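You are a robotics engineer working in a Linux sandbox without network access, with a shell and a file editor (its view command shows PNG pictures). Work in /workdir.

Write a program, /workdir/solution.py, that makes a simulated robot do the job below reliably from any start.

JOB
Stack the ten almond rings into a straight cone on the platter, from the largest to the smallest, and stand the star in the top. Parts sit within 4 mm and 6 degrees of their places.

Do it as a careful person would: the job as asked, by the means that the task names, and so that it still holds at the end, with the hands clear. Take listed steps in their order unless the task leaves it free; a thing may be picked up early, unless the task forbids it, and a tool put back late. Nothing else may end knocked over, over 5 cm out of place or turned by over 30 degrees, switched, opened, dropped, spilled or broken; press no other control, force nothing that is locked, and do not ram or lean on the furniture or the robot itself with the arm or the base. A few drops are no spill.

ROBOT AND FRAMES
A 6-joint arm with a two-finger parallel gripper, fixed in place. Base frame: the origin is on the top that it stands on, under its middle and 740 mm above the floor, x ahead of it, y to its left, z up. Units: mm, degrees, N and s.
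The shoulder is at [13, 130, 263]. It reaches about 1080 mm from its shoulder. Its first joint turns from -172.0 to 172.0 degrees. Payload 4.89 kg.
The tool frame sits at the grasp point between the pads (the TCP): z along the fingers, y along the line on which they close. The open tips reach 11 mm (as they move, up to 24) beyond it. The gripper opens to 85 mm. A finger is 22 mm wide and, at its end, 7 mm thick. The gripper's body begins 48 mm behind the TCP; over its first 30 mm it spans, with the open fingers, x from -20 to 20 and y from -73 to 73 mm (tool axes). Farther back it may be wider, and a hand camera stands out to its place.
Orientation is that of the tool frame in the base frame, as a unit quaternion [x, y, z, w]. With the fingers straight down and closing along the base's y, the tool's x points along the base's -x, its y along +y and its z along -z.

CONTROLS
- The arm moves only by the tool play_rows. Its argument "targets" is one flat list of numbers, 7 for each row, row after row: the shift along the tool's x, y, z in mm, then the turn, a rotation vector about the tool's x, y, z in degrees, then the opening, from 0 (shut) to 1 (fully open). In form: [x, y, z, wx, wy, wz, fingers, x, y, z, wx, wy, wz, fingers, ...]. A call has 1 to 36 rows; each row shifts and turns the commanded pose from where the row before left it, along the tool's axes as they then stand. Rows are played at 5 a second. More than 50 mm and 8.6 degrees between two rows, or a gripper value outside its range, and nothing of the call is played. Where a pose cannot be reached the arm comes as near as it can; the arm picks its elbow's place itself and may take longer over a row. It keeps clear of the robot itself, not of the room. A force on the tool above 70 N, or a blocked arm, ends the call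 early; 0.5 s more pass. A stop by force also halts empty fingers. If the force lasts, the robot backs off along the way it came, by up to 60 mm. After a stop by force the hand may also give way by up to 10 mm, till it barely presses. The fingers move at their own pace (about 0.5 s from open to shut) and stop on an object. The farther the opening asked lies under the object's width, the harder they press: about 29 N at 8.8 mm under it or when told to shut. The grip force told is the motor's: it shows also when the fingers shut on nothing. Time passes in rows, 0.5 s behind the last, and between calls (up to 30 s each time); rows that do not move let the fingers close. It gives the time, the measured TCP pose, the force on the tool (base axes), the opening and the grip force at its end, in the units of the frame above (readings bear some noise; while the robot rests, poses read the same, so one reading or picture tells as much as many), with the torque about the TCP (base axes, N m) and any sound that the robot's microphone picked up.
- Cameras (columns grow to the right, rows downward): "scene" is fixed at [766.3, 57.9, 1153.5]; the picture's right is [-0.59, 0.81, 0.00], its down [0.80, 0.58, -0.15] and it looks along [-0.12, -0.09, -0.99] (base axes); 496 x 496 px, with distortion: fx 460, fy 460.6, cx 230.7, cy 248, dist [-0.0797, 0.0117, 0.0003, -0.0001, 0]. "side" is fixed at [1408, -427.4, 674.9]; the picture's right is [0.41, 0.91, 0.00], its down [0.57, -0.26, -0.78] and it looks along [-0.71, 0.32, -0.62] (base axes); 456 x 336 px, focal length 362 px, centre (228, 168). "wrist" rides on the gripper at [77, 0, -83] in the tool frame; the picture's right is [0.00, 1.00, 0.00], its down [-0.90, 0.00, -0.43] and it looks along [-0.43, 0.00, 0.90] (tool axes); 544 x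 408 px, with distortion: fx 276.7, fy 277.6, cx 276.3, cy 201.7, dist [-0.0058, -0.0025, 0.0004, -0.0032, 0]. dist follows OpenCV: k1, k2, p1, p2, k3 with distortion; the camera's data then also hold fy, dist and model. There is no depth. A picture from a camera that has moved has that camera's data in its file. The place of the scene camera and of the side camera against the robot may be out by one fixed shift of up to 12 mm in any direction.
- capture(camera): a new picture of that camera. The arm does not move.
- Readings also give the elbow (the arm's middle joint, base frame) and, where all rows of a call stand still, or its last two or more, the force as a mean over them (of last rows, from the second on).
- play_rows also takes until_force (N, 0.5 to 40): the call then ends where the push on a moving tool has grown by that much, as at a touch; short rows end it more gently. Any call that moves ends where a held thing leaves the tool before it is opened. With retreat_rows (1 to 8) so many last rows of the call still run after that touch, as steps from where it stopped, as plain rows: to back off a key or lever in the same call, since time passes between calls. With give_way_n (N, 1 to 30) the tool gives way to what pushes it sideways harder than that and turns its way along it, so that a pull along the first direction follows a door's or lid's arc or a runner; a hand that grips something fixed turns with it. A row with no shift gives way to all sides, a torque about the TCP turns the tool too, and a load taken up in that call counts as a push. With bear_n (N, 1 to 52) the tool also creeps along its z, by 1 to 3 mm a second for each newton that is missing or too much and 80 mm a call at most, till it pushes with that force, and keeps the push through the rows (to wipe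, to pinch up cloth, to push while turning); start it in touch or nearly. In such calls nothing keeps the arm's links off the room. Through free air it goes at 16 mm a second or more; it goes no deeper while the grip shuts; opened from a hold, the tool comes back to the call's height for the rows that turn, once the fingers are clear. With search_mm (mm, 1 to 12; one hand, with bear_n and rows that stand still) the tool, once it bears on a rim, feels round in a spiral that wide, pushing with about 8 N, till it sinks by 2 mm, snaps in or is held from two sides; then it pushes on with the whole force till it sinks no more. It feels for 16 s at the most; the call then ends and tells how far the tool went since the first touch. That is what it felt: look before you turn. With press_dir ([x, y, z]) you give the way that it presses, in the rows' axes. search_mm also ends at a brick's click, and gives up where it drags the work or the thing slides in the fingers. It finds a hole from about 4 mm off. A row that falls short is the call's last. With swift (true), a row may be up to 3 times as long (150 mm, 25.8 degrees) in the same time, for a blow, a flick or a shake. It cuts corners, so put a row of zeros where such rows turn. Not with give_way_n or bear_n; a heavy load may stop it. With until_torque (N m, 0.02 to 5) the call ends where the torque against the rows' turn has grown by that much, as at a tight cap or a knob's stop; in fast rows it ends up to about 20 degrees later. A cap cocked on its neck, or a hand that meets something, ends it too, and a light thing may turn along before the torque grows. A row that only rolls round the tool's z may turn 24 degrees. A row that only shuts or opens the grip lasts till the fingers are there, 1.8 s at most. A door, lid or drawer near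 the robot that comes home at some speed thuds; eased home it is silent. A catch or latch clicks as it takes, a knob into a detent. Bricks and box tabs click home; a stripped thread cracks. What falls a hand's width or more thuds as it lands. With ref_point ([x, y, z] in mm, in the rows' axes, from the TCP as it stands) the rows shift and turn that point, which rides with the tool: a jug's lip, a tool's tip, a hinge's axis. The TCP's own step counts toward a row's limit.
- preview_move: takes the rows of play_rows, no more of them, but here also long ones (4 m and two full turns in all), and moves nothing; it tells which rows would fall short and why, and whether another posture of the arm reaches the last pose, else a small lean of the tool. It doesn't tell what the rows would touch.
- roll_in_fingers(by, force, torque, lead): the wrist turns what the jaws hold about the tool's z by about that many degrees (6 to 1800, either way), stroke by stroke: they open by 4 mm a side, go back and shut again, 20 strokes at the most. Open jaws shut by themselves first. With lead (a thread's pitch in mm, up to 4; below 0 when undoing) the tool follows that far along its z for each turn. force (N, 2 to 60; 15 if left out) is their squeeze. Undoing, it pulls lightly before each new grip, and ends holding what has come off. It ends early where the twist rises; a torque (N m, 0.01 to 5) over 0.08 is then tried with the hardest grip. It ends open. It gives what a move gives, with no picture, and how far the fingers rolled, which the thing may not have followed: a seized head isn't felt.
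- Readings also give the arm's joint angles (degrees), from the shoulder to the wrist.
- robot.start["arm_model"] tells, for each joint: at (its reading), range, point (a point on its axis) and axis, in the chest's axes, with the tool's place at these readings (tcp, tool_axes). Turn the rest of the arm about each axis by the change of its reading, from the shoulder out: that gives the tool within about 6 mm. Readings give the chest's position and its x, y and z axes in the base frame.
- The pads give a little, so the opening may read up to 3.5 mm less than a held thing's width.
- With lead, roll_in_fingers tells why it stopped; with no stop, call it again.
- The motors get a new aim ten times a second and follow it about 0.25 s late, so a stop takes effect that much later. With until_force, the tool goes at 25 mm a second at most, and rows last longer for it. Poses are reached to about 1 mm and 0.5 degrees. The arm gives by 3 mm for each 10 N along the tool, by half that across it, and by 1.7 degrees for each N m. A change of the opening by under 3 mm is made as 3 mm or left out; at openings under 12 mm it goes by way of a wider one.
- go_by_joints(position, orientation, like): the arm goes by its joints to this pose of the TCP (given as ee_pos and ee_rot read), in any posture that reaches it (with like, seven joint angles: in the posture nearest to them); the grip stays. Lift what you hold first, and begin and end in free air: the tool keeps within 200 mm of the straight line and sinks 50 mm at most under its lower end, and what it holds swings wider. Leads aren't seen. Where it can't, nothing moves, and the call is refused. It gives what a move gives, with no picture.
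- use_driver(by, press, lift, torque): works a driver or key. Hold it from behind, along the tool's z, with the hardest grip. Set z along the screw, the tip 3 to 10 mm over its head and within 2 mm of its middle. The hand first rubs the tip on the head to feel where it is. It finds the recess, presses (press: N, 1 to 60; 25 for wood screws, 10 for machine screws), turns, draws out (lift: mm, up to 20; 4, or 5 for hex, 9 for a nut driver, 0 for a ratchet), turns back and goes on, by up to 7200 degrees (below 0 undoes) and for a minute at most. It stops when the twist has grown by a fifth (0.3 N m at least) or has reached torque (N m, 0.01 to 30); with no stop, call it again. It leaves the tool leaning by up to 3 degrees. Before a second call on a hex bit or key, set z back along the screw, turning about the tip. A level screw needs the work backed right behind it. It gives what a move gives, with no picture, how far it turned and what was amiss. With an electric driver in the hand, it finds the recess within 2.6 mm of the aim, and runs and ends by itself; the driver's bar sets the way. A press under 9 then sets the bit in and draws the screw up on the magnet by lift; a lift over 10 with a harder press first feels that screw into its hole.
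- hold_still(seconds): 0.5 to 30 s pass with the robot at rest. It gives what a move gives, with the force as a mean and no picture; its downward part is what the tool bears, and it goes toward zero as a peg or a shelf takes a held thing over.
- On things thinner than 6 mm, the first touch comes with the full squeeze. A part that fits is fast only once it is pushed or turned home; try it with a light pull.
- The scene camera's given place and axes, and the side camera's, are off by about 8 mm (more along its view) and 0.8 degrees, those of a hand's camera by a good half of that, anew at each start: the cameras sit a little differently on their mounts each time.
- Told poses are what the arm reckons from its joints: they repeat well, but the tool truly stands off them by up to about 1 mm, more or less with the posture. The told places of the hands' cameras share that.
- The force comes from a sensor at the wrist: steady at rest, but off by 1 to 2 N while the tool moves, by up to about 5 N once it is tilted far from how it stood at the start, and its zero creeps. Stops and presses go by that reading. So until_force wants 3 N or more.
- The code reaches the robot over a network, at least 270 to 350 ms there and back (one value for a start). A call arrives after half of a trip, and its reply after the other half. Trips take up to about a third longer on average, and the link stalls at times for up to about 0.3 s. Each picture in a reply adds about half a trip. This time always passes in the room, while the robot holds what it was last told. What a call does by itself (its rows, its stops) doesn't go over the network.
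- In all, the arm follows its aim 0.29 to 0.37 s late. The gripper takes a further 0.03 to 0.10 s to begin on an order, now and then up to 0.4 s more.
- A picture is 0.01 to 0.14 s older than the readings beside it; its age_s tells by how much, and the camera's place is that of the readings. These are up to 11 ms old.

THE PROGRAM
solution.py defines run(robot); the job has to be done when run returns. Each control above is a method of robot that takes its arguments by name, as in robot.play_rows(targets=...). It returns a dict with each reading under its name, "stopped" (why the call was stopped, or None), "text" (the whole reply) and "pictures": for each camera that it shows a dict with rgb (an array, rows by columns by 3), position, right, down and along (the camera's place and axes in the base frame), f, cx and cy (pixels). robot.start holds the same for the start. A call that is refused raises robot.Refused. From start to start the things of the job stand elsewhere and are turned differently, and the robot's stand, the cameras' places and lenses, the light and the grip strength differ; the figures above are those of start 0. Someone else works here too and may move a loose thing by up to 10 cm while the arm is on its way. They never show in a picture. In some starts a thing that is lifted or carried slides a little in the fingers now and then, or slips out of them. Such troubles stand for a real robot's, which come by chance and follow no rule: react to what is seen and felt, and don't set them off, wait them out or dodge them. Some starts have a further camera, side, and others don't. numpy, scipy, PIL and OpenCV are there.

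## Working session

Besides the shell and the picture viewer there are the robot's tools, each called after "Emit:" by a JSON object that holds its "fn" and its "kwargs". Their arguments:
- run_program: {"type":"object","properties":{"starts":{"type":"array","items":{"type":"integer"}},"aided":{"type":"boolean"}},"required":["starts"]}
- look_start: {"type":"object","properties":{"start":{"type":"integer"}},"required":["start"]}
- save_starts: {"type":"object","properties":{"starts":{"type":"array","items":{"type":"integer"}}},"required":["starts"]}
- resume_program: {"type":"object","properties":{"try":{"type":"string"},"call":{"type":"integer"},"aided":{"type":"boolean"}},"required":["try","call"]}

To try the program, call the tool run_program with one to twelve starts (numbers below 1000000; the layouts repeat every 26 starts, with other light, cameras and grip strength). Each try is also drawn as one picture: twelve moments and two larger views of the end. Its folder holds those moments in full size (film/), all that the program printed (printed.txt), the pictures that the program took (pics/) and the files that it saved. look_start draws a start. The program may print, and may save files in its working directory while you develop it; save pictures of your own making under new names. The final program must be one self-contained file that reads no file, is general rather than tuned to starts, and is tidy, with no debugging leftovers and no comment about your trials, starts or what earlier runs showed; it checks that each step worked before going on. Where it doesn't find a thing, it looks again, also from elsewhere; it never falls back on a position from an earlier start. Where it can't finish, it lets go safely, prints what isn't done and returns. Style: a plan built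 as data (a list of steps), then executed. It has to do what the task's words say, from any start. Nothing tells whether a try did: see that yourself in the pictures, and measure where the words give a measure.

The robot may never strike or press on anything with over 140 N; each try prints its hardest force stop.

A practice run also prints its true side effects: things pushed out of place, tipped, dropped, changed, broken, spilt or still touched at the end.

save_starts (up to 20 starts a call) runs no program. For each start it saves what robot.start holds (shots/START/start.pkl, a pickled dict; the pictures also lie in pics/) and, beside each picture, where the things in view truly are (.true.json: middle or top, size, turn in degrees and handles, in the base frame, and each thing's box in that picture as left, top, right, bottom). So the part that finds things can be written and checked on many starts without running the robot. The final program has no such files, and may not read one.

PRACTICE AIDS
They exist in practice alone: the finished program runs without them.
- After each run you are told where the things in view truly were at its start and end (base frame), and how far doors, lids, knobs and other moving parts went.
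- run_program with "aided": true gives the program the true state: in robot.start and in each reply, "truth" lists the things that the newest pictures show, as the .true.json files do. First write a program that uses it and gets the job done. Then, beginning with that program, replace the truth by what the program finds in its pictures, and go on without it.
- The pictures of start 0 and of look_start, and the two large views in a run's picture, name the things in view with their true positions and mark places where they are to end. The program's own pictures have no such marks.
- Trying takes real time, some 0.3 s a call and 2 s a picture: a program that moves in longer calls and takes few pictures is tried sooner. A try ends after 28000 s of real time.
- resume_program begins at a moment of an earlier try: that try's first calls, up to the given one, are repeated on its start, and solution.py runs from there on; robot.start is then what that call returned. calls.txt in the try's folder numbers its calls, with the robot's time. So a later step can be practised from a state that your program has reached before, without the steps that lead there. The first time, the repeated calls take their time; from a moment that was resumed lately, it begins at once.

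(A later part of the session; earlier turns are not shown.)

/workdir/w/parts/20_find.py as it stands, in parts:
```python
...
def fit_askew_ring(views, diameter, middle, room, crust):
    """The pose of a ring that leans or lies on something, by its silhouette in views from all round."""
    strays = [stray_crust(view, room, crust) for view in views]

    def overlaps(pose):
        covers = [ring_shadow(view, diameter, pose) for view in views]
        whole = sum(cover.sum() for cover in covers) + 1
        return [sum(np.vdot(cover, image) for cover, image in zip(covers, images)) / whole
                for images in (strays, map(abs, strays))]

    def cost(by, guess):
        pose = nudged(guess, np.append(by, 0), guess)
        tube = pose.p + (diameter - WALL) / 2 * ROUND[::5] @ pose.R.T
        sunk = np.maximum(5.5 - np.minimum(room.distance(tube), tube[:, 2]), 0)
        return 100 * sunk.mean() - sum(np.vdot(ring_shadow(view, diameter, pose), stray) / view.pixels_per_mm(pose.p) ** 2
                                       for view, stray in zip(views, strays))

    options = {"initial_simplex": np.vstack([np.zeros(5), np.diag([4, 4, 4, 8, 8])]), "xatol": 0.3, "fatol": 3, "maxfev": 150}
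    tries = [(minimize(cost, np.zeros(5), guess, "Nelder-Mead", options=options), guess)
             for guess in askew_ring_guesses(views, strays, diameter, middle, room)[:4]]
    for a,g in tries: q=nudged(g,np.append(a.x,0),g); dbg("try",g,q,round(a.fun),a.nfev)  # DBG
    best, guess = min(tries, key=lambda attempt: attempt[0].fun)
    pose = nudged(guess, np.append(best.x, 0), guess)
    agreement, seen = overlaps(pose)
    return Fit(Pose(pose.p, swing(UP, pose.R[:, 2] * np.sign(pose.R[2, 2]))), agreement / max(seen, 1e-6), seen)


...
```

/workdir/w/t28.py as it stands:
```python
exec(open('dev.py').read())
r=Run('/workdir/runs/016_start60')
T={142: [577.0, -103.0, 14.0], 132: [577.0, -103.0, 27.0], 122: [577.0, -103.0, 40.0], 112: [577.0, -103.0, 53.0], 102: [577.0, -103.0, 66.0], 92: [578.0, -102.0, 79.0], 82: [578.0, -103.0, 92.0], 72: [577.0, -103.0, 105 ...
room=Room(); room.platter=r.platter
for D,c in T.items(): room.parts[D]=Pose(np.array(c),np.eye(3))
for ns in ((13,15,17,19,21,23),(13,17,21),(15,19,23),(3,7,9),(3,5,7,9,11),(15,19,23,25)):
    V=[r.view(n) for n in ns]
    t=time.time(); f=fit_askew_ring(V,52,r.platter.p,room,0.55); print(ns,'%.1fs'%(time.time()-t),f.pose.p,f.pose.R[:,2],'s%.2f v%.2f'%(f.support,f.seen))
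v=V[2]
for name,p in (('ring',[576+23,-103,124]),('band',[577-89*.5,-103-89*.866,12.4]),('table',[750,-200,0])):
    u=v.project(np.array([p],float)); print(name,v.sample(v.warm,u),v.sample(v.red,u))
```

```bash
cd /workdir/w; sed -i 's/np.zeros(5), guess, "Nelder-Mead"/np.zeros(5), (guess,), "Nelder-Mead"/' parts/20_find.py; python3 t28.py
```

```text
(13, 15, 17, 19, 21, 23) 0.9s [ 648.86 -100.59   31.28] [0.94 0.04 0.33] s0.82 v0.35
(13, 17, 21) 0.5s [649.34 -99.65  30.11] [0.94 0.06 0.33] s0.86 v0.42
(15, 19, 23) 0.5s [ 648.11 -100.77   32.02] [0.95 0.07 0.31] s0.84 v0.28
(3, 7, 9) 0.6s [649.4  -98.74  36.86] [ 0.87 -0.05  0.48] s0.95 v0.19
(3, 5, 7, 9, 11) 0.7s [ 648.29 -100.8    32.16] [0.93 0.04 0.36] s0.85 v0.31
(15, 19, 23, 25) 0.6s [ 648.55 -100.96   31.29] [0.96 0.05 0.28] s0.81 v0.35
ring [0.87] [0.32]
band [0.5] [0.2]
table [0.] [0.]
```

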